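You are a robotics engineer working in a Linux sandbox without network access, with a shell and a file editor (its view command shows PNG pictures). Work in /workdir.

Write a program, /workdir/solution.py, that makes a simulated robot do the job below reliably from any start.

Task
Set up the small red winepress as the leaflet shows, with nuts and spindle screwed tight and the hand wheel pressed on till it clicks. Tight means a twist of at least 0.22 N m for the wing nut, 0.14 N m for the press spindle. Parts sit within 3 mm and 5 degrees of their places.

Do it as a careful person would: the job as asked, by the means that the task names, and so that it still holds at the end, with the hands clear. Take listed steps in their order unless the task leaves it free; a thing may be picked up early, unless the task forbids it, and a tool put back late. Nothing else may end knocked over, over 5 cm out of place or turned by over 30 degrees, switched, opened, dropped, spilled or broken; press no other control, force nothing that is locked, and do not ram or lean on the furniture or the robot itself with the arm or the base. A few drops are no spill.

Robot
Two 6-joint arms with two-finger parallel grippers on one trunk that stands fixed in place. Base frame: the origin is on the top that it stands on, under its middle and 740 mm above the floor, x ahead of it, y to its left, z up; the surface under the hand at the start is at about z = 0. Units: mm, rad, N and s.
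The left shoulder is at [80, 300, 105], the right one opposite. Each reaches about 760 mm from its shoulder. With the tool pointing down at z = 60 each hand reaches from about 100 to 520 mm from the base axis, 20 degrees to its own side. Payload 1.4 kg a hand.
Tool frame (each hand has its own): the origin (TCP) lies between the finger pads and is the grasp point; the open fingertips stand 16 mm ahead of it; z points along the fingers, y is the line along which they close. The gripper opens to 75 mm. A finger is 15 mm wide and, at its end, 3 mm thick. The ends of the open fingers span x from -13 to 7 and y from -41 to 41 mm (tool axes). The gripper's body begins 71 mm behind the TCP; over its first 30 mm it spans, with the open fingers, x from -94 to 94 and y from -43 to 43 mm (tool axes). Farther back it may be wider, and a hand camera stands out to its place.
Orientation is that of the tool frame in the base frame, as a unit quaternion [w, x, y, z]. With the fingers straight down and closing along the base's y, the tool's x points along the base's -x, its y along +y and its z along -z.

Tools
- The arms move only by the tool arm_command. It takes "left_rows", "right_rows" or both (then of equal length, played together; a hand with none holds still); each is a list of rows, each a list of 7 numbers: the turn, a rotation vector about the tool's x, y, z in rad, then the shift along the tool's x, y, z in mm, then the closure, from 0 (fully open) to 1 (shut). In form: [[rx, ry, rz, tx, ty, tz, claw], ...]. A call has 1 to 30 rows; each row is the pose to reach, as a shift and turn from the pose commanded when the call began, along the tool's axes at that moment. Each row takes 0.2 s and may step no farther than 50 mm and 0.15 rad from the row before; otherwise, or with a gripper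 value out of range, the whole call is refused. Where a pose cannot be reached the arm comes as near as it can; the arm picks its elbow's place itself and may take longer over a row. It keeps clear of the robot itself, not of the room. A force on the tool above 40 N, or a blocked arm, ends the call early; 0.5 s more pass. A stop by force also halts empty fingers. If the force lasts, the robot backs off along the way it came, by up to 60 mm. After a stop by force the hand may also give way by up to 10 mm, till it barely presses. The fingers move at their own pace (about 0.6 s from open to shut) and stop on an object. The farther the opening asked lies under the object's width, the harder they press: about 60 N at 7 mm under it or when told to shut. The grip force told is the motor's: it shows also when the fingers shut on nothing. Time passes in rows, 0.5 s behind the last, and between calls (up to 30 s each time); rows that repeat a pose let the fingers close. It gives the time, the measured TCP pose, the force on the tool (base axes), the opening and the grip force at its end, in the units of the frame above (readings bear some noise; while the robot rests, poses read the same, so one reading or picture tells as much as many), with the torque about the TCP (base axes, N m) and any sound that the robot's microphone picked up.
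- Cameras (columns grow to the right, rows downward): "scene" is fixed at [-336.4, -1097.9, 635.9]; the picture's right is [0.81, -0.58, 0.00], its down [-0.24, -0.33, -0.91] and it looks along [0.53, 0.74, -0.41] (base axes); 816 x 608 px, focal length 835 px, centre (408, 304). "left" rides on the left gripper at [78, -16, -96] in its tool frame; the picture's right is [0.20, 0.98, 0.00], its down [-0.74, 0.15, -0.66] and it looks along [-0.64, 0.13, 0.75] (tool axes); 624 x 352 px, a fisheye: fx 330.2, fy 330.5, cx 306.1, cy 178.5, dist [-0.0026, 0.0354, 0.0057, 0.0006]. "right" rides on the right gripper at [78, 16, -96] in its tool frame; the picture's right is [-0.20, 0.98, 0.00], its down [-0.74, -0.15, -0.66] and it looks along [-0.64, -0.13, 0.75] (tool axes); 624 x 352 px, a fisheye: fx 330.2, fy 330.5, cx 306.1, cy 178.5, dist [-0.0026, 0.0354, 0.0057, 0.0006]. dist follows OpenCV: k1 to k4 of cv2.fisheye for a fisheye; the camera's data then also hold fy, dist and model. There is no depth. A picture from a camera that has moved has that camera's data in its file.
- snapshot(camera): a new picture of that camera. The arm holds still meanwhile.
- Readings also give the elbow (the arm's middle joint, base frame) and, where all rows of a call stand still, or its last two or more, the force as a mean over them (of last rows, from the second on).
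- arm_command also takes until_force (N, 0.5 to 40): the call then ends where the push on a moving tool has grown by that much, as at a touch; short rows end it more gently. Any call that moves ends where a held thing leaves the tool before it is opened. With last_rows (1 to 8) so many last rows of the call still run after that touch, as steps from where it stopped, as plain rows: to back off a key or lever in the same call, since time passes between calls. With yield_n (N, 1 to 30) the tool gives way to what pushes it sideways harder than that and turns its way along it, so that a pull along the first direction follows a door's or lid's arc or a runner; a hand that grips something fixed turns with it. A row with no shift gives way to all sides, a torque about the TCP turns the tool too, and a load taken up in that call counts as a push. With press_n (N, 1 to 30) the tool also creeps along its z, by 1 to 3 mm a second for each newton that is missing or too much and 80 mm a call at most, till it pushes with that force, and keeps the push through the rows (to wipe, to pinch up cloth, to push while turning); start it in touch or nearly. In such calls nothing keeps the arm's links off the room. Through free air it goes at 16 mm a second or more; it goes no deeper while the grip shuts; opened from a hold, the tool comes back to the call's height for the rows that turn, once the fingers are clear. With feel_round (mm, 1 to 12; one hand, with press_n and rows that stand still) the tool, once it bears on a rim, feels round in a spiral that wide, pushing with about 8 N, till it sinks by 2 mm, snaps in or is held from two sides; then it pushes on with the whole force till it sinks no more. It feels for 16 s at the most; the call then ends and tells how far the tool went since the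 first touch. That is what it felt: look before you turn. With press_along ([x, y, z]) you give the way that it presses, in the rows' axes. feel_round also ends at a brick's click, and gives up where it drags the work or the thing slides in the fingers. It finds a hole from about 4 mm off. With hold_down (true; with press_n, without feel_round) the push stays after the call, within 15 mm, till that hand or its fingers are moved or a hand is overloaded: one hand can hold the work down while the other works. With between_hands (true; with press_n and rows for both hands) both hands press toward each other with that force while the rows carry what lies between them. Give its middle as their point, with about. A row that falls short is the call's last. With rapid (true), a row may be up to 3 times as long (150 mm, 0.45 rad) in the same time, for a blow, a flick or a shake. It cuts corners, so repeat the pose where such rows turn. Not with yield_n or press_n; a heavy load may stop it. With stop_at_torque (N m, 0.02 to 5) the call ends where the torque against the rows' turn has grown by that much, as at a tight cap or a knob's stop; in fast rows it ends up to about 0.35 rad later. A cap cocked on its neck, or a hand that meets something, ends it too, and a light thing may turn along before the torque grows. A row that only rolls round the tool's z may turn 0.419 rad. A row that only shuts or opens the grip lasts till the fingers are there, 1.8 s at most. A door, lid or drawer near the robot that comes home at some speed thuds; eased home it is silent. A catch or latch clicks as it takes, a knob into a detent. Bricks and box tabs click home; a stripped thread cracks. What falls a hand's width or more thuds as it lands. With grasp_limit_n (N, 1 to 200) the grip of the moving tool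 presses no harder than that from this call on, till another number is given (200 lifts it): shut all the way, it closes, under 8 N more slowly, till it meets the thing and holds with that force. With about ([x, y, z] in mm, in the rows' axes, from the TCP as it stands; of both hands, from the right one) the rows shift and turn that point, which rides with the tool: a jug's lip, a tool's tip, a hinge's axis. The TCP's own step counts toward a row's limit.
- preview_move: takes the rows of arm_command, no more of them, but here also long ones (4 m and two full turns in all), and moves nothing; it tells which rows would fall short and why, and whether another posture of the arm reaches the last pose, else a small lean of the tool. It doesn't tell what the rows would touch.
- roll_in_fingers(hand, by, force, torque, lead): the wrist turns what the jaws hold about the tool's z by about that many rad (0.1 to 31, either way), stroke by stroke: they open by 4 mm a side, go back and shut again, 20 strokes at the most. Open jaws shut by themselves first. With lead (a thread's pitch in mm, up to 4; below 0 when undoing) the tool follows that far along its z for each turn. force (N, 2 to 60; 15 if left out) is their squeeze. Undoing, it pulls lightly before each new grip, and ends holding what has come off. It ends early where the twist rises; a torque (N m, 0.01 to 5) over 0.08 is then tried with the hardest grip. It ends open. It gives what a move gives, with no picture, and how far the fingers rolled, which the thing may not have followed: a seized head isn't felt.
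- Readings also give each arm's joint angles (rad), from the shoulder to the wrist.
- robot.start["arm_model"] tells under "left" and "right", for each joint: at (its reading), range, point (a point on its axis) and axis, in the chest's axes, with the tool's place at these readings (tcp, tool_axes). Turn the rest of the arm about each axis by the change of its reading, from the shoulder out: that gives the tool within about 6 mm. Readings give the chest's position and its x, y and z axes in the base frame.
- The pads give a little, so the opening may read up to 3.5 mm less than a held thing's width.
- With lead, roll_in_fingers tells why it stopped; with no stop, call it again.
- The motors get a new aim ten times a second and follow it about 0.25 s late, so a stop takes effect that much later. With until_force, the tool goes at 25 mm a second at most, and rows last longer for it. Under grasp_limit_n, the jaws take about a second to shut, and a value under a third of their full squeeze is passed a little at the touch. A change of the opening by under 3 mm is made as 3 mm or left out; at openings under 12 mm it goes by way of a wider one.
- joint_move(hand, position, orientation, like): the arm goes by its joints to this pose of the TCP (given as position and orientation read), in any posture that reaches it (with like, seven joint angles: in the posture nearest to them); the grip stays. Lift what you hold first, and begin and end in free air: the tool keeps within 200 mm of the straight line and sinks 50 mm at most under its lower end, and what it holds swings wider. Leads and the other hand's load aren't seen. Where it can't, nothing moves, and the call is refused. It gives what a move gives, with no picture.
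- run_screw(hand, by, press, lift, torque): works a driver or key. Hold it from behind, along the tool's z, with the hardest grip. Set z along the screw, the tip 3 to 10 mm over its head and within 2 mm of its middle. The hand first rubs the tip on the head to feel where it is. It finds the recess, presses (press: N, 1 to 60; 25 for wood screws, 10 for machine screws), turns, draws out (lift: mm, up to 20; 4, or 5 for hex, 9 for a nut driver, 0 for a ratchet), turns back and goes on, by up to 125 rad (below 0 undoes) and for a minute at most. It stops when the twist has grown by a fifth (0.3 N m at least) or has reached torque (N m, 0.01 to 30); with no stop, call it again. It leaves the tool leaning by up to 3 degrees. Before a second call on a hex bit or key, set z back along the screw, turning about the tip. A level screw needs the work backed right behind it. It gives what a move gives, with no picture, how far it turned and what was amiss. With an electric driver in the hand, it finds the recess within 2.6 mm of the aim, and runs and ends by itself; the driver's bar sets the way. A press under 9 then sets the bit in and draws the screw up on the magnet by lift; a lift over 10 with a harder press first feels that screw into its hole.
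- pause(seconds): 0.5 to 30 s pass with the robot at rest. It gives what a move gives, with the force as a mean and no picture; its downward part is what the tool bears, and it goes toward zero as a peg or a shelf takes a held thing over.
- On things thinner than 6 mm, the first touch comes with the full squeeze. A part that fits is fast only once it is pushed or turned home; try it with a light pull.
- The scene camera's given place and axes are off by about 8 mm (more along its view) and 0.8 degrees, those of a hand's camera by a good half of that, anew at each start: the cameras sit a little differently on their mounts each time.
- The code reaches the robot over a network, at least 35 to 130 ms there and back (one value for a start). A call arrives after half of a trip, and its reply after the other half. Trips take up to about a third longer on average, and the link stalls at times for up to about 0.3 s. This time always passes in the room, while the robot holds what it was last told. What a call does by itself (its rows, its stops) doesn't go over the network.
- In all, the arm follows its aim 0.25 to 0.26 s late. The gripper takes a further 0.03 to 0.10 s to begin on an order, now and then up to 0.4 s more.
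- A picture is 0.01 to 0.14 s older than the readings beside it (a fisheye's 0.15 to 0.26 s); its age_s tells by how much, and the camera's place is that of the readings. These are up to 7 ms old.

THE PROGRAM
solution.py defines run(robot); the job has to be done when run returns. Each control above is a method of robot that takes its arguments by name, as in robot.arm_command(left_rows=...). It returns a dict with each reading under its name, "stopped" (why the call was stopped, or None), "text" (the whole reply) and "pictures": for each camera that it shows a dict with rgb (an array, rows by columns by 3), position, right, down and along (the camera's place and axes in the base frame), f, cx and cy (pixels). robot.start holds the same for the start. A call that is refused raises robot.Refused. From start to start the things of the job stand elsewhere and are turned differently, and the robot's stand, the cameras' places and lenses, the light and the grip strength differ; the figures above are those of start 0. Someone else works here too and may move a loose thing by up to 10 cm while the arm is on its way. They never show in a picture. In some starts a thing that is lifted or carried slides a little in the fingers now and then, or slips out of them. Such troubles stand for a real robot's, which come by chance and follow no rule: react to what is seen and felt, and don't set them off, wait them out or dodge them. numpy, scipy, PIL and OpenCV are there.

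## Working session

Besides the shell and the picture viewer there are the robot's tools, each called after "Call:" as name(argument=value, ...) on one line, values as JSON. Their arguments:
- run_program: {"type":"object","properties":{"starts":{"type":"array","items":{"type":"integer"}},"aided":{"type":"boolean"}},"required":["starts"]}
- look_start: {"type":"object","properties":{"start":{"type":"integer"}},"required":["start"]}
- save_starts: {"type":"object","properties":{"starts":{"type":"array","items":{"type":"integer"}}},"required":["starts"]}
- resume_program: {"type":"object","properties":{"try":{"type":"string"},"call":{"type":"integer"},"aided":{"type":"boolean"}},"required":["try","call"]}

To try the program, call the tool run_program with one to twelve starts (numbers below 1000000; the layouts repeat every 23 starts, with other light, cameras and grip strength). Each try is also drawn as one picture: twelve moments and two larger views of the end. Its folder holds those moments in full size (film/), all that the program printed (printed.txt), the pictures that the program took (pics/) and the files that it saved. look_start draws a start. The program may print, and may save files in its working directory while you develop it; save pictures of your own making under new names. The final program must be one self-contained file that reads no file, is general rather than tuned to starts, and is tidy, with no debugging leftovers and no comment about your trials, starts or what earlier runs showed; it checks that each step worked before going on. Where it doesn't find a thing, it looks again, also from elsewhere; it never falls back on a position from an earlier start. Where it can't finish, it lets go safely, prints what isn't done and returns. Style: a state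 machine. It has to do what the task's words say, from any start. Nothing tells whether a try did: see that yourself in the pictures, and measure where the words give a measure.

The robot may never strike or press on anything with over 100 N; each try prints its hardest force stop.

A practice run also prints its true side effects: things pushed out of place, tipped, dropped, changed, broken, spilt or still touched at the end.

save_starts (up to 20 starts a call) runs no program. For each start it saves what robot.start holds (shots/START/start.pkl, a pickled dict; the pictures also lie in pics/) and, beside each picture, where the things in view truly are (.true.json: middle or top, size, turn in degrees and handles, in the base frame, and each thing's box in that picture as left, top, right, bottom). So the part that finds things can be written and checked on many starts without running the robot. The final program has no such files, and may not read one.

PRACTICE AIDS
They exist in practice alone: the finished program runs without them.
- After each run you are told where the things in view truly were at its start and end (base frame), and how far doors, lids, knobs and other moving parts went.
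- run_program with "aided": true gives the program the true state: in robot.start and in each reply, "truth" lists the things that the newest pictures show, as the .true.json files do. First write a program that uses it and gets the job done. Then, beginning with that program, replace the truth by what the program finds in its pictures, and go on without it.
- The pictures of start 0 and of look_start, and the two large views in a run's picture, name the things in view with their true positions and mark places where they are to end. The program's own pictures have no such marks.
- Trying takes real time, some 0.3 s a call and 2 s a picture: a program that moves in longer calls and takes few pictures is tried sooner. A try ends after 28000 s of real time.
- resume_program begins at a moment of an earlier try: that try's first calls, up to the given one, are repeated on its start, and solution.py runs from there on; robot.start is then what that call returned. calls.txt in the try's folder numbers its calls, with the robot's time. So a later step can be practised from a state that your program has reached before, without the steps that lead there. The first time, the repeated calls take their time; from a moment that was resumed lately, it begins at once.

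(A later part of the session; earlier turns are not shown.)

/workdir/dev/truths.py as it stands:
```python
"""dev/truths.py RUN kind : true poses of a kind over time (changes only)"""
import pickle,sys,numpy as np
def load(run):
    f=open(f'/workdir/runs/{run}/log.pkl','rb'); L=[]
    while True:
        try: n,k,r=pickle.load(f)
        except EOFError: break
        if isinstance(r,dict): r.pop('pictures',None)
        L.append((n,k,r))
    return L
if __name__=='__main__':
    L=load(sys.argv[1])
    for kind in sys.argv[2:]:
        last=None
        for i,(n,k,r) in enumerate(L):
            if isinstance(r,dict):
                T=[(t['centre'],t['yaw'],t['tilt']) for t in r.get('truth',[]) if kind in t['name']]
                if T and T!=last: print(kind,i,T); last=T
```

Call:
run_program(starts=[125,133,137,143,144,126,131,132,135,140], aided=true)

```text
start 125: the program ran to its end; ended at 2549 s after 992 calls; force stops 0; side effects: none; picture: runs/027_start125/film.png
truly, at the start (base frame, mm): juice beaker middle [195.0, -371.0, 20.0], turned 115.0 degrees; stave ring middle [458.0, 171.0, 11.0], turned -81.0 degrees; oak stave middle [214.0, 306.0, 51.0], turned -119.0 degrees; oak stave middle [193.0, 268.0, 51.0], turned -119.0 degrees; oak stave middle [172.0, 230.0, 51.0], turned -119.0 degrees; oak stave middle [152.0, 193.0, 51.0], turned -119.0 degrees; oak stave middle [265.0, 277.0, 51.0], turned -119.0 degrees; oak stave middle [244.0, 240.0, 51.0], turned -119.0 degrees; oak stave middle [223.0, 202.0, 51.0], turned -119.0 degrees; oak stave middle [202.0, 165.0, 51.0], turned -119.0 degrees; basket hoop middle [603.0, 296.0, 9.0], turned 95.0 degrees; pomace parcel middle [578.0, -373.0, 18.0], turned 51.0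 degrees; oak plunger middle [397.0, -303.0, 33.0], turned -40.0 degrees; press yoke middle [350.0, 50.0, 7.0], turned -178.0 degrees; wing nut middle [479.0, -418.0, 9.0], turned 151.0 degrees; wing nut middle [478.0, -116.0, 9.0], turned -173.0 degrees
truly, at the end (base frame, mm): juice beaker middle [262.0, -197.0, 27.0], turned -66.0 degrees; stave ring middle [353.0, -110.0, 67.0], turned -135.0 degrees; oak stave middle [319.0, -77.0, 101.0], turned 135.0 degrees; oak stave middle [305.0, -110.0, 101.0], turned -180.0 degrees; oak stave middle [353.0, -158.0, 101.0], turned -90.0 degrees; oak stave middle [400.0, -110.0, 101.0], turned 180.0 degrees; oak stave middle [353.0, -63.0, 101.0], turned 90.0 degrees; oak stave middle [319.0, -144.0, 101.0], turned -135.0 degrees; oak stave middle [386.0, -77.0, 101.0], turned -135.0 degrees; basket hoop middle [352.0, -111.0, 141.0], turned 45.0 degrees; pomace parcel middle [352.0, -110.0, 79.0], turned 86.0 degrees; oak plunger middle [351.0, -112.0, 130.0], turned -5.0 degrees; press yoke middle [353.0, -109.0, 173.0], turned 90.0 degrees; wing nut middle [353.0, -200.0, 191.0], turned 71.0 degrees; wing nut middle [353.0, -20.0, 191.0], turned 100.0 degrees; press spindle middle [353.0, -109.0, 203.0], turned 75.0 degrees
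[73] CHECK: the beaker is 2.6 mm beside its seat, 0.2 mm above it and leans by 0 degrees
[626] STOPPED 626 arm_command stopped in row 12 (right hand): the torque grew by the amount asked; the commanded pose is now the measured one
[819] STOPPED 819 arm_command stopped in row 10 (left hand): the torque grew by the amount asked; the commanded pose is now the measured one
[940] STOPPED 940 arm_command stopped in row 4 (right hand): the torque grew by the amount asked; the commanded pose is now the measured one
[992] left []
[992] calls 992 t 2548 real 4410 cpu 436 rss 413

start 133: the program ran to its end; ended at 2916 s after 1113 calls; force stops 0; side effects: none; picture: runs/027_start133/film.png
truly, at the start (base frame, mm): juice beaker middle [210.0, -317.0, 20.0], turned 56.0 degrees; stave ring middle [479.0, 197.0, 11.0], turned -88.0 degrees; oak stave middle [167.0, 285.0, 51.0], turned -56.0 degrees; oak stave middle [191.0, 250.0, 51.0], turned -56.0 degrees; oak stave middle [215.0, 214.0, 51.0], turned -56.0 degrees; oak stave middle [239.0, 178.0, 51.0], turned -56.0 degrees; oak stave middle [216.0, 318.0, 51.0], turned -56.0 degrees; oak stave middle [240.0, 282.0, 51.0], turned -56.0 degrees; oak stave middle [263.0, 246.0, 51.0], turned -56.0 degrees; oak stave middle [287.0, 210.0, 51.0], turned -56.0 degrees; basket hoop middle [556.0, 352.0, 9.0], turned -48.0 degrees; pomace parcel middle [546.0, -515.0, 18.0], turned 158.0 degrees; oak plunger middle [220.0, -475.0, 33.0], turned 83.0 degrees; press yoke middle [374.0, 41.0, 7.0], turned 178.0 degrees; wing nut middle [312.0, -278.0, 9.0], turned 116.0 degrees; wing nut middle [491.0, -129.0, 9.0], turned -163.0 degrees
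truly, at the end (base frame, mm): juice beaker middle [263.0, -199.0, 27.0], turned 156.0 degrees; stave ring middle [353.0, -110.0, 67.0], turned -135.0 degrees; oak stave middle [319.0, -77.0, 101.0], turned 135.0 degrees; oak stave middle [353.0, -63.0, 101.0], turned -91.0 degrees; oak stave middle [386.0, -144.0, 101.0], turned -45.0 degrees; oak stave middle [306.0, -110.0, 101.0], turned 179.0 degrees; oak stave middle [319.0, -143.0, 101.0], turned -135.0 degrees; oak stave middle [352.0, -158.0, 101.0], turned -90.0 degrees; oak stave middle [387.0, -77.0, 101.0], turned -136.0 degrees; basket hoop middle [353.0, -110.0, 141.0], turned -136.0 degrees; pomace parcel middle [353.0, -110.0, 79.0], turned -149.0 degrees; oak plunger middle [352.0, -110.0, 130.0], turned -148.0 degrees; press yoke middle [353.0, -111.0, 173.0], turned -90.0 degrees; wing nut middle [353.0, -20.0, 191.0], turned 43.0 degrees; wing nut middle [353.0, -200.0, 191.0], turned 70.0 degrees; press spindle middle [353.0, -111.0, 203.0], turned 105.0 degrees
[431] STOPPED 431 arm_command stopped in row 3 (left hand): the held thing left the tool; the commanded pose is now the measured one
[431] INSERT: the left arm stopped short: stopped in row 3 (left hand): the held thing left the tool; the commanded pose is now the measured one
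[650] STOPPED 650 arm_command stopped in row 11 (right hand): the torque grew by the amount asked; the commanded pose is now the measured one
[954] STOPPED 954 arm_command stopped in row 5 (right hand): the torque grew by the amount asked; the commanded pose is now the measured one
[1062] STOPPED 1062 arm_command stopped in row 18 (right hand): the torque grew by the amount asked; the commanded pose is now the measured one
[1113] left []
[1113] calls 1113 t 2916 real 4821 cpu 579 rss 611

start 137: the program ran to its end; ended at 2729 s after 1064 calls; force stops 0; side effects: none; picture: runs/027_start137/film.png
truly, at the start (base frame, mm): juice beaker middle [311.0, -428.0, 20.0], turned 78.0 degrees; stave ring middle [462.0, 195.0, 11.0], turned 40.0 degrees; oak stave middle [257.0, 318.0, 51.0], turned -88.0 degrees; oak stave middle [259.0, 275.0, 51.0], turned -88.0 degrees; oak stave middle [260.0, 232.0, 51.0], turned -88.0 degrees; oak stave middle [262.0, 189.0, 51.0], turned -88.0 degrees; oak stave middle [315.0, 320.0, 51.0], turned -88.0 degrees; oak stave middle [317.0, 277.0, 51.0], turned -88.0 degrees; oak stave middle [318.0, 234.0, 51.0], turned -88.0 degrees; oak stave middle [320.0, 191.0, 51.0], turned -88.0 degrees; basket hoop middle [611.0, 366.0, 9.0], turned -100.0 degrees; pomace parcel middle [335.0, -322.0, 18.0], turned 101.0 degrees; oak plunger middle [539.0, -503.0, 33.0], turned -25.0 degrees; press yoke middle [138.0, 97.0, 7.0], turned -127.0 degrees; wing nut middle [468.0, -224.0, 9.0], turned 89.0 degrees; wing nut middle [187.0, -266.0, 9.0], turned 132.0 degrees
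truly, at the end (base frame, mm): juice beaker middle [263.0, -199.0, 27.0], turned 149.0 degrees; stave ring middle [353.0, -110.0, 67.0], turned -45.0 degrees; oak stave middle [319.0, -144.0, 101.0], turned -135.0 degrees; oak stave middle [305.0, -110.0, 101.0], turned -180.0 degrees; oak stave middle [319.0, -77.0, 101.0], turned -45.0 degrees; oak stave middle [386.0, -77.0, 101.0], turned -135.0 degrees; oak stave middle [353.0, -63.0, 101.0], turned -90.0 degrees; basket hoop middle [352.0, -110.0, 141.0], turned -135.0 degrees; pomace parcel middle [352.0, -109.0, 79.0], turned 171.0 degrees; oak plunger middle [351.0, -112.0, 130.0], turned 33.0 degrees; press yoke middle [352.0, -109.0, 173.0], turned -90.0 degrees; wing nut middle [353.0, -200.0, 191.0], turned 74.0 degrees; wing nut middle [353.0, -20.0, 191.0], turned 15.0 degrees; press spindle middle [352.0, -109.0, 203.0], turned 167.0 degrees; hand wheel middle [352.0, -109.0, 237.0], turned -95.0 degrees; screw holder middle [393.0, -410.0, 17.0], turned -90.0 degrees
[618] STOPPED 618 arm_command stopped in row 12 (right hand): the torque grew by the amount asked; the commanded pose is now the measured one
[693] STOPPED 693 arm_command stopped in row 10 (left hand): the held thing left the tool; the commanded pose is now the measured one
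[693] INSERT: the left arm stopped short: stopped in row 10 (left hand): the held thing left the tool; the commanded pose is now the measured one
[859] STOPPED 859 arm_command stopped in row 11 (right hand): the torque grew by the amount asked; the commanded pose is now the measured one
[1018] STOPPED 1018 arm_command stopped in row 20 (right hand): the torque grew by the amount asked; the commanded pose is now the measured one
[1064] left []
[1064] calls 1064 t 2729 real 4612 cpu 497 rss 405

start 143: the program ran to its end; ended at 2295 s after 927 calls; force stops 0; side effects: none; picture: runs/027_start143/film.png
truly, at the start (base frame, mm): juice beaker middle [193.0, -380.0, 20.0], turned 11.0 degrees; stave ring middle [473.0, 86.0, 11.0], turned -88.0 degrees; oak stave middle [201.0, 243.0, 51.0], turned -51.0 degrees; oak stave middle [228.0, 210.0, 51.0], turned -51.0 degrees; oak stave middle [255.0, 177.0, 51.0], turned -51.0 degrees; oak stave middle [282.0, 143.0, 51.0], turned -51.0 degrees; oak stave middle [245.0, 280.0, 51.0], turned -51.0 degrees; oak stave middle [273.0, 247.0, 51.0], turned -51.0 degrees; oak stave middle [300.0, 213.0, 51.0], turned -51.0 degrees; oak stave middle [327.0, 180.0, 51.0], turned -51.0 degrees; basket hoop middle [535.0, 266.0, 9.0], turned -121.0 degrees; pomace parcel middle [222.0, -521.0, 18.0], turned 19.0 degrees; oak plunger middle [387.0, -351.0, 33.0], turned -113.0 degrees; press yoke middle [218.0, -1.0, 7.0], turned 177.0 degrees; wing nut middle [462.0, -515.0, 9.0], turned -81.0 degrees; wing nut middle [644.0, -467.0, 9.0], turned -131.0 degrees
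truly, at the end (base frame, mm): juice beaker middle [263.0, -249.0, 27.0], turned -140.0 degrees; stave ring middle [353.0, -160.0, 67.0], turned -135.0 degrees; oak stave middle [353.0, -113.0, 101.0], turned -90.0 degrees; oak stave middle [386.0, -193.0, 101.0], turned -45.0 degrees; oak stave middle [386.0, -127.0, 101.0], turned -135.0 degrees; oak stave middle [400.0, -160.0, 101.0], turned 0.0 degrees; oak stave middle [319.0, -194.0, 101.0], turned -134.0 degrees; oak stave middle [306.0, -160.0, 101.0], turned 0.0 degrees; oak stave middle [319.0, -127.0, 101.0], turned -45.0 degrees; oak stave middle [353.0, -207.0, 101.0], turned -90.0 degrees; basket hoop middle [352.0, -159.0, 141.0], turned -180.0 degrees; pomace parcel middle [353.0, -159.0, 79.0], turned 73.0 degrees; oak plunger middle [351.0, -160.0, 130.0], turned -68.0 degrees; press yoke middle [352.0, -161.0, 173.0], turned -90.0 degrees; wing nut middle [353.0, -250.0, 191.0], turned 150.0 degrees; wing nut middle [353.0, -70.0, 191.0], turned 53.0 degrees
[543] STOPPED 543 arm_command stopped in row 13 (right hand): the torque grew by the amount asked; the commanded pose is now the measured one
[724] STOPPED 724 arm_command stopped in row 18 (right hand): the torque grew by the amount asked; the commanded pose is now the measured one
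[881] STOPPED 881 arm_command stopped in row 3 (right hand): the torque grew by the amount asked; the commanded pose is now the measured one
[927] left []
[927] calls 927 t 2295 real 4187 cpu 410 rss 400

start 144: the program ran to its end; ended at 3256 s after 1272 calls; force stops 0; side effects: none; picture: runs/027_start144/film.png
truly, at the start (base frame, mm): juice beaker middle [478.0, -249.0, 20.0], turned 90.0 degrees; stave ring middle [562.0, 134.0, 11.0], turned -96.0 degrees; oak stave middle [225.0, 268.0, 51.0], turned -91.0 degrees; oak stave middle [225.0, 225.0, 51.0], turned -91.0 degrees; oak stave middle [224.0, 182.0, 51.0], turned -91.0 degrees; oak stave middle [224.0, 139.0, 51.0], turned -91.0 degrees; oak stave middle [283.0, 267.0, 51.0], turned -91.0 degrees; oak stave middle [283.0, 224.0, 51.0], turned -91.0 degrees; oak stave middle [282.0, 181.0, 51.0], turned -91.0 degrees; oak stave middle [282.0, 138.0, 51.0], turned -91.0 degrees; basket hoop middle [410.0, 184.0, 9.0], turned 179.0 degrees; pomace parcel middle [164.0, -254.0, 18.0], turned 5.0 degrees; oak plunger middle [413.0, -365.0, 33.0], turned -80.0 degrees; press yoke middle [313.0, 44.0, 7.0], turned -180.0 degrees; wing nut middle [121.0, -400.0, 9.0], turned -130.0 degrees; wing nut middle [255.0, -535.0, 9.0], turned 85.0 degrees
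truly, at the end (base frame, mm): juice beaker middle [265.0, -249.0, 27.0], turned 172.0 degrees; stave ring middle [353.0, -160.0, 67.0], turned -135.0 degrees; oak stave middle [386.0, -194.0, 101.0], turned 135.0 degrees; oak stave middle [319.0, -193.0, 101.0], turned -135.0 degrees; oak stave middle [352.0, -207.0, 101.0], turned -90.0 degrees; oak stave middle [386.0, -127.0, 101.0], turned -135.0 degrees; oak stave middle [305.0, -160.0, 101.0], turned 180.0 degrees; oak stave middle [319.0, -127.0, 101.0], turned -45.0 degrees; oak stave middle [353.0, -113.0, 101.0], turned -90.0 degrees; oak stave middle [400.0, -160.0, 101.0], turned 0.0 degrees; basket hoop middle [353.0, -159.0, 141.0], turned 180.0 degrees; pomace parcel middle [353.0, -161.0, 79.0], turned 75.0 degrees; oak plunger middle [352.0, -162.0, 130.0], turned -46.0 degrees; press yoke middle [353.0, -160.0, 173.0], turned 90.0 degrees; wing nut middle [353.0, -70.0, 191.0], turned 94.0 degrees; wing nut middle [353.0, -250.0, 191.0], turned 66.0 degrees
[207] SET_DOWN: the left arm finds no free path
[404] INSERT: the stave doesn't go into its seat
[480] INSERT: the stave doesn't go into its seat
[843] STOPPED 843 arm_command stopped in row 10 (right hand): the torque grew by the amount asked; the commanded pose is now the measured one
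[899] STOPPED 899 arm_command stopped in row 6 (right hand): the held thing left the tool; the commanded pose is now the measured one
[899] INSERT: the right arm stopped short: stopped in row 6 (right hand): the held thing left the tool; the commanded pose is now the measured one
[1103] STOPPED 1103 arm_command stopped in row 9 (right hand): the torque grew by the amount asked; the commanded pose is now the measured one
[1219] STOPPED 1219 arm_command stopped in row 17 (right hand): the torque grew by the amount asked; the commanded pose is now the measured one
[1272] left []
[1272] calls 1272 t 3256 real 5332 cpu 621 rss 404

start 126: the program ran to its end; ended at 2662 s after 1065 calls; force stops 0; side effects: none; picture: runs/027_start126/film.png
truly, at the start (base frame, mm): juice beaker middle [279.0, -398.0, 20.0], turned 146.0 degrees; stave ring middle [478.0, 96.0, 11.0], turned -89.0 degrees; oak stave middle [313.0, 273.0, 51.0], turned -90.0 degrees; oak stave middle [313.0, 230.0, 51.0], turned -90.0 degrees; oak stave middle [313.0, 187.0, 51.0], turned -90.0 degrees; oak stave middle [313.0, 144.0, 51.0], turned -90.0 degrees; oak stave middle [371.0, 274.0, 51.0], turned -90.0 degrees; oak stave middle [371.0, 231.0, 51.0], turned -90.0 degrees; oak stave middle [371.0, 188.0, 51.0], turned -90.0 degrees; oak stave middle [371.0, 145.0, 51.0], turned -90.0 degrees; basket hoop middle [634.0, 197.0, 9.0], turned -45.0 degrees; pomace parcel middle [205.0, -553.0, 18.0], turned -169.0 degrees; oak plunger middle [567.0, -549.0, 33.0], turned -107.0 degrees; press yoke middle [209.0, 13.0, 7.0], turned 163.0 degrees; wing nut middle [512.0, -147.0, 9.0], turned -16.0 degrees; press spindle middle [468.0, -447.0, 12.0], turned 143.0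 degrees
truly, at the end (base frame, mm): juice beaker middle [262.0, -251.0, 27.0], turned 158.0 degrees; stave ring middle [353.0, -160.0, 67.0], turned 179.0 degrees; oak stave middle [305.0, -160.0, 101.0], turned 180.0 degrees; oak stave middle [319.0, -126.0, 101.0], turned -46.0 degrees; oak stave middle [352.0, -207.0, 101.0], turned -91.0 degrees; oak stave middle [386.0, -127.0, 101.0], turned -136.0 degrees; oak stave middle [319.0, -193.0, 101.0], turned -135.0 degrees; oak stave middle [353.0, -113.0, 101.0], turned -91.0 degrees; oak stave middle [386.0, -194.0, 101.0], turned 135.0 degrees; oak stave middle [400.0, -161.0, 101.0], turned 0.0 degrees; basket hoop middle [353.0, -159.0, 141.0], turned -90.0 degrees; pomace parcel middle [352.0, -159.0, 79.0], turned -80.0 degrees; oak plunger middle [351.0, -159.0, 130.0], turned -48.0 degrees; press yoke middle [353.0, -161.0, 173.0], turned -90.0 degrees; wing nut middle [353.0, -70.0, 191.0], turned 57.0 degrees; wing nut middle [353.0, -250.0, 191.0], turned 40.0 degrees
[278] INSERT: the stave doesn't go into its seat
[715] STOPPED 715 arm_command stopped in row 16 (right hand): the torque grew by the amount asked; the commanded pose is now the measured one
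[903] STOPPED 903 arm_command stopped in row 19 (right hand): the torque grew by the amount asked; the commanded pose is now the measured one
[912] STOPPED 912 arm_command stopped in row 3 (right hand): the torque grew by the amount asked; the commanded pose is now the measured one
[1018] STOPPED 1018 arm_command stopped in row 17 (right hand): the torque grew by the amount asked; the commanded pose is now the measured one
[1065] left []
[1065] calls 1065 t 2662 real 4605 cpu 467 rss 404

start 131: the program ran to its end; ended at 2687 s after 1080 calls; force stops 0; side effects: none; picture: runs/027_start131/film.png
truly, at the start (base frame, mm): juice beaker middle [329.0, -485.0, 20.0], turned -87.0 degrees; stave ring middle [541.0, 201.0, 11.0], turned 173.0 degrees; oak stave middle [200.0, 285.0, 51.0], turned -65.0 degrees; oak stave middle [218.0, 246.0, 51.0], turned -65.0 degrees; oak stave middle [254.0, 168.0, 51.0], turned -65.0 degrees; oak stave middle [253.0, 309.0, 51.0], turned -65.0 degrees; oak stave middle [271.0, 270.0, 51.0], turned -65.0 degrees; oak stave middle [289.0, 231.0, 51.0], turned -65.0 degrees; oak stave middle [307.0, 192.0, 51.0], turned -65.0 degrees; basket hoop middle [429.0, 361.0, 9.0], turned -68.0 degrees; pomace parcel middle [223.0, -400.0, 18.0], turned -9.0 degrees; oak plunger middle [229.0, -307.0, 33.0], turned -172.0 degrees; press yoke middle [217.0, 85.0, 7.0], turned 6.0 degrees; wing nut middle [425.0, -209.0, 9.0], turned 65.0 degrees; wing nut middle [438.0, -492.0, 9.0], turned -27.0 degrees; press spindle middle [483.0, -383.0, 12.0], turned -93.0 degrees
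truly, at the end (base frame, mm): juice beaker middle [214.0, -199.0, 27.0], turned 68.0 degrees; stave ring middle [303.0, -110.0, 67.0], turned 179.0 degrees; oak stave middle [256.0, -109.0, 101.0], turned 179.0 degrees; oak stave middle [270.0, -76.0, 101.0], turned -46.0 degrees; oak stave middle [302.0, -157.0, 101.0], turned -91.0 degrees; oak stave middle [350.0, -111.0, 101.0], turned -1.0 degrees; oak stave middle [304.0, -63.0, 101.0], turned -91.0 degrees; oak stave middle [269.0, -143.0, 101.0], turned -136.0 degrees; oak stave middle [337.0, -77.0, 101.0], turned -136.0 degrees; oak stave middle [336.0, -144.0, 101.0], turned -46.0 degrees; basket hoop middle [302.0, -109.0, 141.0], turned -136.0 degrees; pomace parcel middle [303.0, -111.0, 79.0], turned 93.0 degrees; oak plunger middle [303.0, -112.0, 130.0], turned -74.0 degrees; press yoke middle [302.0, -111.0, 173.0], turned 90.0 degrees; wing nut middle [303.0, -20.0, 191.0], turned 103.0 degrees; wing nut middle [303.0, -200.0, 191.0], turned 84.0 degrees
[79] STOPPED 79 arm_command stopped in row 5 (left hand): the held thing left the tool; the commanded pose is now the measured one
[79] INSERT: the left arm stopped short: stopped in row 5 (left hand): the held thing left the tool; the commanded pose is now the measured one
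[658] STOPPED 658 arm_command stopped in row 10 (right hand): the torque grew by the amount asked; the commanded pose is now the measured one
[849] STOPPED 849 arm_command stopped in row 10 (right hand): the torque grew by the amount asked; the commanded pose is now the measured one
[909] STOPPED 909 arm_command stopped in row 8 (right hand): the held thing left the tool; the commanded pose is now the measured one
[909] FETCH: the right arm stopped short: stopped in row 8 (right hand): the held thing left the tool; the commanded pose is now the measured one
[1033] STOPPED 1033 arm_command stopped in row 16 (right hand): the torque grew by the amount asked; the commanded pose is now the measured one
[1080] left []
[1080] calls 1080 t 2686 real 4678 cpu 495 rss 399

start 132: the program ran to its end; ended at 2165 s after 901 calls; force stops 0; side effects: none; picture: runs/027_start132/film.png
truly, at the start (base frame, mm): juice beaker middle [158.0, -212.0, 20.0], turned 173.0 degrees; stave ring middle [451.0, 184.0, 11.0], turned -66.0 degrees; oak stave middle [170.0, 267.0, 51.0], turned -55.0 degrees; oak stave middle [195.0, 231.0, 51.0], turned -55.0 degrees; oak stave middle [219.0, 196.0, 51.0], turned -55.0 degrees; oak stave middle [244.0, 161.0, 51.0], turned -55.0 degrees; oak stave middle [218.0, 300.0, 51.0], turned -55.0 degrees; oak stave middle [243.0, 264.0, 51.0], turned -55.0 degrees; oak stave middle [267.0, 229.0, 51.0], turned -55.0 degrees; oak stave middle [292.0, 194.0, 51.0], turned -55.0 degrees; basket hoop middle [501.0, 359.0, 9.0], turned -152.0 degrees; pomace parcel middle [232.0, -397.0, 18.0], turned 19.0 degrees; oak plunger middle [518.0, -508.0, 33.0], turned 80.0 degrees; press yoke middle [217.0, 58.0, 7.0], turned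 3.0 degrees; wing nut middle [491.0, -126.0, 9.0], turned 159.0 degrees; wing nut middle [459.0, -375.0, 9.0], turned 60.0 degrees
truly, at the end (base frame, mm): juice beaker middle [262.0, -199.0, 27.0], turned 83.0 degrees; stave ring middle [353.0, -110.0, 67.0], turned -90.0 degrees; oak stave middle [319.0, -144.0, 101.0], turned -135.0 degrees; oak stave middle [319.0, -77.0, 101.0], turned -45.0 degrees; oak stave middle [400.0, -110.0, 101.0], turned 0.0 degrees; oak stave middle [386.0, -77.0, 101.0], turned -135.0 degrees; oak stave middle [305.0, -110.0, 101.0], turned -180.0 degrees; oak stave middle [353.0, -63.0, 101.0], turned -90.0 degrees; oak stave middle [353.0, -157.0, 101.0], turned -90.0 degrees; oak stave middle [386.0, -143.0, 101.0], turned -45.0 degrees; basket hoop middle [352.0, -109.0, 141.0], turned 135.0 degrees; pomace parcel middle [353.0, -109.0, 79.0], turned 106.0 degrees; oak plunger middle [351.0, -111.0, 130.0], turned 128.0 degrees; press yoke middle [352.0, -111.0, 173.0], turned 90.0 degrees; wing nut middle [353.0, -20.0, 191.0], turned 97.0 degrees; wing nut middle [353.0, -200.0, 191.0], turned 70.0 degrees
[546] STOPPED 546 arm_command stopped in row 12 (right hand): the torque grew by the amount asked; the commanded pose is now the measured one
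[734] STOPPED 734 arm_command stopped in row 11 (right hand): the torque grew by the amount asked; the commanded pose is now the measured one
[855] STOPPED 855 arm_command stopped in row 3 (right hand): the torque grew by the amount asked; the commanded pose is now the measured one
[901] left []
[901] calls 901 t 2164 real 4225 cpu 394 rss 425

start 135: the program ran to its end; ended at 2476 s after 973 calls; force stops 0; side effects: none; picture: runs/027_start135/film.png
truly, at the start (base frame, mm): juice beaker middle [219.0, -308.0, 20.0], turned -140.0 degrees; stave ring middle [484.0, 189.0, 11.0], turned -96.0 degrees; oak stave middle [248.0, 269.0, 51.0], turned -79.0 degrees; oak stave middle [256.0, 227.0, 51.0], turned -79.0 degrees; oak stave middle [264.0, 185.0, 51.0], turned -79.0 degrees; oak stave middle [272.0, 142.0, 51.0], turned -79.0 degrees; oak stave middle [305.0, 280.0, 51.0], turned -79.0 degrees; oak stave middle [313.0, 238.0, 51.0], turned -79.0 degrees; oak stave middle [321.0, 196.0, 51.0], turned -79.0 degrees; oak stave middle [329.0, 154.0, 51.0], turned -79.0 degrees; basket hoop middle [454.0, 342.0, 9.0], turned 92.0 degrees; pomace parcel middle [171.0, -418.0, 18.0], turned -51.0 degrees; oak plunger middle [505.0, -477.0, 33.0], turned -44.0 degrees; press yoke middle [291.0, 65.0, 7.0], turned -3.0 degrees; wing nut middle [404.0, -497.0, 9.0], turned -86.0 degrees; wing nut middle [446.0, -38.0, 9.0], turned 56.0 degrees
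truly, at the end (base frame, mm): juice beaker middle [212.0, -200.0, 27.0], turned -172.0 degrees; stave ring middle [303.0, -110.0, 67.0], turned -90.0 degrees; oak stave middle [303.0, -63.0, 101.0], turned -90.0 degrees; oak stave middle [270.0, -76.0, 101.0], turned -45.0 degrees; oak stave middle [337.0, -77.0, 101.0], turned -135.0 degrees; oak stave middle [256.0, -110.0, 101.0], turned 180.0 degrees; oak stave middle [269.0, -143.0, 101.0], turned -135.0 degrees; oak stave middle [302.0, -157.0, 101.0], turned -90.0 degrees; basket hoop middle [304.0, -109.0, 141.0], turned 45.0 degrees; oak plunger middle [303.0, -111.0, 130.0], turned 26.0 degrees; press yoke middle [303.0, -111.0, 173.0], turned 90.0 degrees; wing nut middle [303.0, -200.0, 191.0], turned 148.0 degrees; wing nut middle [304.0, -20.0, 191.0], turned 29.0 degrees; hand wheel middle [303.0, -111.0, 237.0], turned 86.0 degrees; screw holder middle [343.0, -410.0, 17.0], turned -90.0 degrees; rubber seal middle [258.0, -570.0, 16.0], turned -90.0 degrees
[586] STOPPED 586 arm_command stopped in row 17 (right hand): the torque grew by the amount asked; the commanded pose is now the measured one
[777] STOPPED 777 arm_command stopped in row 9 (right hand): the torque grew by the amount asked; the commanded pose is now the measured one
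[892] STOPPED 892 arm_command stopped in row 3 (right hand): the torque grew by the amount asked; the commanded pose is now the measured one
[912] STOPPED 912 arm_command stopped in row 6 (right hand): the held thing left the tool; the commanded pose is now the measured one
[912] INSERT: the right arm stopped short: stopped in row 6 (right hand): the held thing left the tool; the commanded pose is now the measured one
[973] left []
[973] calls 973 t 2476 real 4438 cpu 445 rss 405

start 140: the program ran to its end; ended at 1574 s after 536 calls; force stops 0; side effects: none; picture: runs/027_start140/film.png
truly, at the start (base frame, mm): juice beaker middle [490.0, 313.0, 20.0], turned -6.0 degrees; stave ring middle [395.0, 537.0, 11.0], turned -90.0 degrees; oak stave middle [214.0, 676.0, 51.0], turned -93.0 degrees; oak stave middle [211.0, 633.0, 51.0], turned -93.0 degrees; oak stave middle [209.0, 590.0, 51.0], turned -93.0 degrees; oak stave middle [207.0, 547.0, 51.0], turned -93.0 degrees; oak stave middle [272.0, 673.0, 51.0], turned -93.0 degrees; oak stave middle [269.0, 630.0, 51.0], turned -93.0 degrees; oak stave middle [267.0, 587.0, 51.0], turned -93.0 degrees; oak stave middle [265.0, 544.0, 51.0], turned -93.0 degrees; basket hoop middle [632.0, 621.0, 9.0], turned 3.0 degrees; pomace parcel middle [579.0, -34.0, 18.0], turned 17.0 degrees; oak plunger middle [493.0, 121.0, 33.0], turned 167.0 degrees; press yoke middle [354.0, 420.0, 7.0], turned 16.0 degrees; wing nut middle [478.0, -177.0, 9.0], turned -36.0 degrees; wing nut middle [258.0, 33.0, 9.0], turned -124.0 degrees
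truly, at the end (base frame, mm): juice beaker middle [263.0, 150.0, 27.0], turned -136.0 degrees; stave ring middle [353.0, 240.0, 67.0], turned 135.0 degrees; oak stave middle [214.0, 676.0, 51.0], turned -93.0 degrees; oak stave middle [211.0, 633.0, 51.0], turned -93.0 degrees; oak stave middle [209.0, 590.0, 51.0], turned -93.0 degrees; oak stave middle [207.0, 547.0, 51.0], turned -93.0 degrees; oak stave middle [272.0, 673.0, 51.0], turned -93.0 degrees; oak stave middle [269.0, 630.0, 51.0], turned -93.0 degrees; oak stave middle [267.0, 587.0, 51.0], turned -93.0 degrees; oak stave middle [265.0, 544.0, 51.0], turned -93.0 degrees; basket hoop middle [632.0, 621.0, 9.0], turned 3.0 degrees; pomace parcel middle [350.0, 240.0, 79.0], turned -8.0 degrees; oak plunger middle [493.0, 121.0, 33.0], turned 167.0 degrees; press yoke middle [354.0, 420.0, 7.0], turned 16.0 degrees; wing nut middle [478.0, -177.0, 9.0], turned -36.0 degrees; wing nut middle [258.0, 33.0, 9.0], turned -124.0 degrees
[124] CHECK: the parcel is 2.9 mm beside its seat, 0.0 mm above it and leans by 0 degrees
[125] The parcel seems to be out of reach.
[155] The parcel seems to be out of reach.
[185] The parcel seems to be out of reach.
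[304] The parcel seems to be out of reach.
[420] The parcel seems to be out of reach.
[535] The parcel seems to be out of reach.
[536] left ['parcel', 'stave', 'hoop', 'plunger', 'yoke', 'nut', 'spindle', 'wheel']
[536] calls 536 t 1574 real 2527 cpu 545 rss 614
```

```bash
cd /workdir; sed -n '/^\[10[0-9]\]/,/^\[126\]/p' runs/027_start140/dev.txt | sed 's/  */ /g' | cut -c1-170 | head -40; python3 dev/final.py $(cd runs; ls -d 027_*) | cut -c1-260
```

```text
[101] examine parcel sup 1.65 moved (-1.4 -3.2 -0.7 | 2.0 -0.0 0.4) tool (-0.0 -0.0 0.1 | 0.0 -0.0 -0.0)
[101] took True right open 57.6 w 58 pitch 45 grip 6.6
[101] INSERT parcel t 255 real 581 cpu 87
[103] examine parcel sup 1.61 moved (0.0 -0.1 -0.1 | 0.1 0.2 1.0) tool (1.3 2.9 1.3 | -0.3 0.2 -0.3)
[105] examine parcel sup 1.62 moved (-0.0 0.1 -0.1 | 0.0 -0.0 0.1) tool (0.6 0.8 0.1 | -0.1 0.1 -0.0)
[109] lined (-1.0 -0.2 1.2 | -0.3 0.1 0.1) want (0.0 0.0 4.0 | 0.0 0.0 0.0) F [-1.3 -2.8 -2.7]
[110] guided (0.6 -1.4 -2.2 | -0.3 -0.1 -0.1) want (0.0 0.0 0.0 | 0.0 0.0 0.0) F [-1.1 -1.7 -1.4] open 57.6
[110] try_seat False [0. 0.]
[114] examine parcel sup 1.71 moved (1.4 3.7 1.8 | -1.4 -0.1 -1.4) tool (-2.1 -2.5 0.5 | 0.2 -0.1 0.3)
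[115] lined (-0.7 -0.1 4.2 | -0.0 -0.1 0.1) want (0.0 0.0 4.0 | 0.0 0.0 0.0) F [-0.9 -2.3 -1.5]
[116] guided (-0.4 0.1 -0.3 | -0.0 0.2 0.2) want (0.0 0.0 0.0 | 0.0 0.0 0.0) F [ 0.4 0.9 -1.1] open 57.6
[116] try_seat True [-0. 0.]
[118] let go
[118] CHECK parcel t 311 real 660 cpu 99
[120] examine parcel sup 1.89 moved (1.5 1.4 -1.2 | -0.2 0.1 -0.5) tool (0.1 -0.6 1.1 | 0.1 -0.0 0.0)
[122] examine parcel sup 1.73 moved (-0.1 -0.2 0.6 | -0.1 -0.1 0.1) tool (-2.2 -0.1 -0.3 | 0.0 -0.2 -0.1)
[124] examine parcel sup 1.73 moved (-0.0 0.1 -0.1 | 0.1 0.0 0.1) tool (0.1 -1.0 -0.7 | 0.2 0.0 0.0)
[124] PRINT CHECK: the parcel is 2.9 mm beside its seat, 0.0 mm above it and leans by 0 degrees
[124] sits (-2.8 -0.6 0.0 | -0.1 0.1 -0.1) ([350.0, 240.0, 79.0], -8.0, 0)
[124] RECOVER parcel t 324 real 681 cpu 103
[125] CHOOSE parcel t 327 real 683 cpu 103
[125] DRAG parcel t 327 real 693 cpu 106
[125] PRINT The parcel seems to be out of reach.
[125] SEARCH parcel t 327 real 693 cpu 106
[138] leads parcel pics 4 cpu 5 true [([350.0, 240.0, 79.0], 0)] | free q0.73 [199. 96. 25.] t84 | free q0.56 [199. -14. 29.] t96
[138] VERIFY parcel t 369 real 737 cpu 116
[147] leads parcel pics 5 cpu 6 true [([350.0, 240.0, 79.0], 0)] | flat q0.25 [202. 40. 29.] t90
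[147] VERIFY parcel t 398 real 774 cpu 125
[155] leads parcel pics 5 cpu 9 true [([350.0, 240.0, 79.0], 0)] | free q0.32 [198. -7. 33.] t84 | free q0.26 [232. 20. 44.] t82
[155] VERIFY parcel t 426 real 828 cpu 137
[155] NOT_FOUND parcel t 426 real 828 cpu 137
[155] CHOOSE parcel t 426 real 828 cpu 137
[155] DRAG parcel t 426 real 830 cpu 139
[155] PRINT The parcel seems to be out of reach.
[155] SEARCH parcel t 426 real 830 cpu 139
[167] leads parcel pics 4 cpu 6 true [([350.0, 240.0, 79.0], 0)] | free q0.55 [199. -19. 27.] t84 | free q0.42 [197. 170. 28.] t81 | free q0.49 [197. 104. 32.] t99
[167] VERIFY parcel t 472 real 893 cpu 150
[175] leads parcel pics 5 cpu 7 true [([350.0, 240.0, 79.0], 0)] | free q0.33 [198. -6. 32.] t84
[175] VERIFY parcel t 499 real 941 cpu 159
[185] leads parcel pics 5 cpu 3 true [([350.0, 240.0, 79.0], 0)] | 
027_start125 axis [ 353. -110.] yaw 0.0: beaker -1.0,3.0,z27 | ring 0.0,0.0,z67 | parcel -1.0,0.0,z79 | hoop -1.0,-1.0,z141 | plunger -2.0,-2.0,z130 | yoke 0.0,1.0,z173 | 
027_start126 axis [ 353. -160.] yaw -0.0: beaker -1.0,-1.0,z27 | ring 0.0,0.0,z67 | parcel -1.0,1.0,z79 | hoop 0.0,1.0,z141 | plunger -2.0,1.0,z130 | yoke 0.0,-1.0,z173 | spindle 0.0,-1.0,z203 | wheel 69.0,-191.0,z7 | 
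027_start131 axis [ 303. -110.] yaw -0.0: beaker 1.0,1.0,z27 | ring 0.0,0.0,z67 | parcel 0.0,-1.0,z79 | hoop -1.0,1.0,z141 | plunger 0.0,-2.0,z130 | yoke -1.0,-1.0,z173 | spindle 180.0,-273.0,z12,t83 | wheel 96.0,-192.0,z7 | 
027_start132 axis [ 353. -110.] yaw -0.0: beaker -1.0,1.0,z27 | ring 0.0,0.0,z67 | parcel 0.0,1.0,z79 | hoop -1.0,1.0,z141 | plunger -2.0,-1.0,z130 | yoke -1.0,-1.0,z173 | spindle -8.0,-190.0,z12,t83 | 
027_start133 axis [ 353. -110.] yaw -0.0: beaker 0.0,1.0,z27 | ring 0.0,0.0,z67 | parcel 0.0,0.0,z79 | hoop 0.0,0.0,z141 | plunger -1.0,0.0,z130 | yoke 0.0,-1.0,z173 | 
027_start135 axis [ 303.5 -110. ] yaw -0.3: beaker -1.0,-0.5,z27 | ring -0.5,-0.0,z67 | parcel 0.5,1.0,z79 | hoop 0.5,1.0,z141 | plunger -0.5,-1.0,z130 | yoke -0.5,-1.0,z173 | 
027_start137 axis [ 353. -110.] yaw 0.0: beaker 0.0,1.0,z27 | ring 0.0,0.0,z67 | parcel -1.0,1.0,z79 | hoop -1.0,0.0,z141 | plunger -2.0,-2.0,z130 | yoke -1.0,1.0,z173 | 
027_start140 axis [353. 240.] yaw 0.0: beaker 0.0,0.0,z27 | ring 0.0,0.0,z67 | parcel -3.0,0.0,z79 | hoop 279.0,381.0,z9 | plunger 140.0,-119.0,z33 | yoke 1.0,180.0,z7 | 
027_start143 axis [ 353. -160.] yaw 0.0: beaker 0.0,1.0,z27 | ring 0.0,0.0,z67 | parcel 0.0,1.0,z79 | hoop -1.0,1.0,z141 | plunger -2.0,0.0,z130 | yoke -1.0,-1.0,z173 | 
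027_start144 axis [ 353. -160.] yaw -0.0: beaker 2.0,1.0,z27 | ring 0.0,0.0,z67 | parcel 0.0,-1.0,z79 | hoop 0.0,1.0,z141 | plunger -1.0,-2.0,z130 | yoke 0.0,0.0,z173 | 
```

```bash
cd /workdir; cat dev/final.py; cat dev/sum.py; grep -h "sits" runs/02[127]_*/dev.txt | awk '{print}' | wc -l; for f in runs/02[127]_*/dev.txt; do awk -v f=$f '/ plan /{k=$3} / sits /{if(k=="parcel"||k=="beaker"||k=="plunger") printf "%s %s %s %s %s %s %s; ", substr(k,1,2), $3,$4,"T",$10,$11,""}  END{print ""}' $f; done | cut -c1-200
```

```text
"""true final offsets (press frame) of the parts"""
import sys; sys.path.insert(0,'/workdir/dev')
from truths import *
for run in sys.argv[1:]:
    L=load(run); last={}
    for n,k,r in L:
        if isinstance(r,dict) and r.get('truth'):
            by={}
            for t in r['truth']: by.setdefault(t['name'].split()[-1],[]).append(t)
            for kk,v in by.items():
                if len(v)>=len(last.get(kk,[])) or kk!='nut': last[kk]=v
    st=np.array([t['centre'][:2] for t in last['stave']]); nuts=np.array([t['centre'] for t in last['nut']])
    if (nuts[:,2]>185).all() and len(nuts)==2:
        c=nuts[:,:2].mean(0); d=nuts[0,:2]-nuts[1,:2]; d*=np.sign(d[1]); yaw=np.arctan2(-d[0],d[1])
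    else: c=np.array(last['ring'][0]['centre'][:2]); yaw=0
    R=np.array([[np.cos(yaw),-np.sin(yaw)],[np.sin(yaw),np.cos(yaw)]])
    out=f'{run} axis {c} yaw {np.degrees(yaw):.1f}: '
    for kk in 'beaker ring parcel hoop plunger yoke spindle wheel'.split():
        if kk in last:
            t=last[kk][0]; o=(np.array(t['centre'][:2])-c)@R-([-90,-90] if kk=='beaker' else 0)
            out+=f"{kk} {o[0]:.1f},{o[1]:.1f},z{t['centre'][2]:.0f}"+(f",t{t['tilt']}" if t['tilt'] else '')+' | '
    print(out)
import sys,re
for run in sys.argv[1:]:
    print('==',run); cur=''
    for l in open(f'/workdir/runs/{run}/dev.txt'):
        n=l.split(']')[0][1:]; l=l.split('] ',1)[1].rstrip()
        if l.startswith(' plan'):
            if cur: print(cur)
            w=l.split(); cur=f'[{n}] {w[1]} {w[2][0]} c{w[4]} w{w[6]} p{w[8]}'+(' SPOT' if w[10]=='True' else '')+(f' a{w[-1][:-3]}' if w[1]=='stave' else '')+' '
        elif 'try_seat' in l: cur+='+' if 'True' in l else '-'
        elif 'sits' in l: cur+=' sits '+l.split('sits ')[1].split(')')[0]+')'
        elif 'TROUBLE' in l or 'PRINT' in l: cur+=f' !![{n}]'+l[6:70]+' '
        elif l.startswith(('SEARCH','DRAG','SET_DOWN','TIGHTEN','CLICK')): cur+=' '+l.split()[0]
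    print(cur)
473
be (-1.2 0.6 T ([263.0, -198.0, ; pa (-0.2 -0.2 T ([354.0, -110.0, ; pl (-1.0 -0.3 T ([351.0, -111.0, ; 

be (-0.6 -1.0 T ([263.0, -200.0, ; pa (-0.9 0.4 T ([353.0, -109.0, ; pl (-1.9 -0.3 T ([350.0, -111.0, ; 

be (-0.1 0.2 T ([264.0, 151.0, ; pa (-0.0 -0.5 T ([353.0, 239.0, ; pl (0.1 0.2 T ([352.0, 240.0, ; 
be (-0.6 0.3 T ([213.0, -200.0, ; pa (-0.5 0.9 T ([303.0, -109.0, ; pl (-0.7 0.2 T ([302.0, -110.0, ; 
be (0.5 0.5 T ([264.0, -199.0, ; pa (-0.1 -0.3 T ([353.0, -110.0, ; pl (-0.1 0.9 T ([353.0, -109.0, ; 
be (0.0 0.6 T ([263.0, 149.0, ; pa (0.8 1.4 T ([355.0, 242.0, ; pl (-0.3 -1.0 T ([351.0, 239.0, ; 
be (-1.1 -0.1 T ([212.0, -200.0, ; pa (-0.2 0.3 T ([303.0, -110.0, ; pl (-0.4 -0.6 T ([302.0, -111.0, ; 
be (-0.9 0.2 T ([262.0, -250.0, ; pa (-0.6 1.1 T ([353.0, -159.0, ; 

be (-0.4 1.2 T ([264.0, -198.0, ; pa (-0.5 1.3 T ([353.0, -108.0, ; pl (0.7 0.2 T ([354.0, -110.0, ; 
be (0.5 -1.6 T ([263.0, -202.0, ; pa (-0.1 -1.1 T ([354.0, -111.0, ; pl (-0.5 -0.5 T ([351.0, -111.0, ; 
be (1.1 0.5 T ([264.0, -249.0, ; pa (-1.7 -0.8 T ([351.0, -161.0, ; pl (-0.7 -0.7 T ([352.0, -161.0, ; 
be (-0.4 0.1 T ([263.0, 151.0, ; pa (-0.4 0.2 T ([353.0, 240.0, ; pl (0.1 0.3 T ([352.0, 240.0, ; 
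be (-0.4 -1.3 T ([263.0, -200.0, ; pa (-0.2 0.4 T ([353.0, -109.0, ; pl (-0.3 0.6 T ([352.0, -110.0, ; 
be (0.4 0.2 T ([264.0, -250.0, ; pa (0.0 -0.3 T ([353.0, -160.0, ; pl (-1.4 0.6 T ([351.0, -160.0, ; 
be (0.8 0.8 T ([214.0, -199.0, ; pa (-0.9 0.7 T ([302.0, -109.0, ; pl (-0.5 0.4 T ([302.0, -110.0, ; 
be (-0.3 0.4 T ([264.0, -199.0, ; pa (-1.0 -0.2 T ([352.0, -110.0, ; pl (-0.1 -0.7 T ([352.0, -111.0, ; 
be (0.5 -0.1 T ([264.0, -250.0, ; pa (0.4 -0.1 T ([354.0, -160.0, ; 
be (-0.1 -0.4 T ([263.0, -250.0, ; pa (0.3 1.5 T ([354.0, -159.0, ; pl (-1.4 0.5 T ([351.0, -160.0, ; 
be (1.6 2.0 T ([264.0, -197.0, ; be (-1.1 1.5 T ([262.0, -197.0, ; pa (-1.2 -0.1 T ([352.0, -110.0, ; pl (-1.0 -1.0 T ([351.0, -111.0, ; 
be (-0.5 -1.0 T ([263.0, -251.0, ; pa (-0.9 0.9 T ([352.0, -159.0, ; pl (-1.0 1.3 T ([351.0, -159.0, ; 
be (1.1 0.7 T ([214.0, -198.0, ; pa (-0.6 -0.8 T ([303.0, -111.0, ; pl (0.8 -0.8 T ([303.0, -111.0, ; 
be (-1.3 -0.6 T ([262.0, -199.0, ; pa (-0.4 0.9 T ([353.0, -109.0, ; pl (-1.1 0.1 T ([351.0, -111.0, ; 
be (-0.3 0.4 T ([263.0, -199.0, ; pa (-0.7 -0.5 T ([353.0, -110.0, ; pl (-1.0 0.5 T ([352.0, -110.0, ; 
be (-0.8 0.4 T ([212.0, -200.0, ; pa (0.8 0.6 T ([304.0, -109.0, ; pl (0.0 -0.5 T ([303.0, -111.0, ; 
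be (-0.7 0.6 T ([263.0, -199.0, ; pa (-0.8 1.0 T ([352.0, -109.0, ; pl (-1.1 -0.9 T ([351.0, -112.0, ; 
be (0.1 0.7 T ([263.0, 150.0, ; pa (-2.8 -0.6 T ([350.0, 240.0, ; 
be (-0.6 0.3 T ([263.0, -249.0, ; pa (-0.0 0.9 T ([353.0, -159.0, ; pl (-0.6 1.2 T ([351.0, -159.0, ; 
be (1.5 0.5 T ([266.0, -248.0, ; pa (-1.3 0.3 T ([353.0, -161.0, ; pl (-0.4 -1.2 T ([352.0, -162.0, ; 
```

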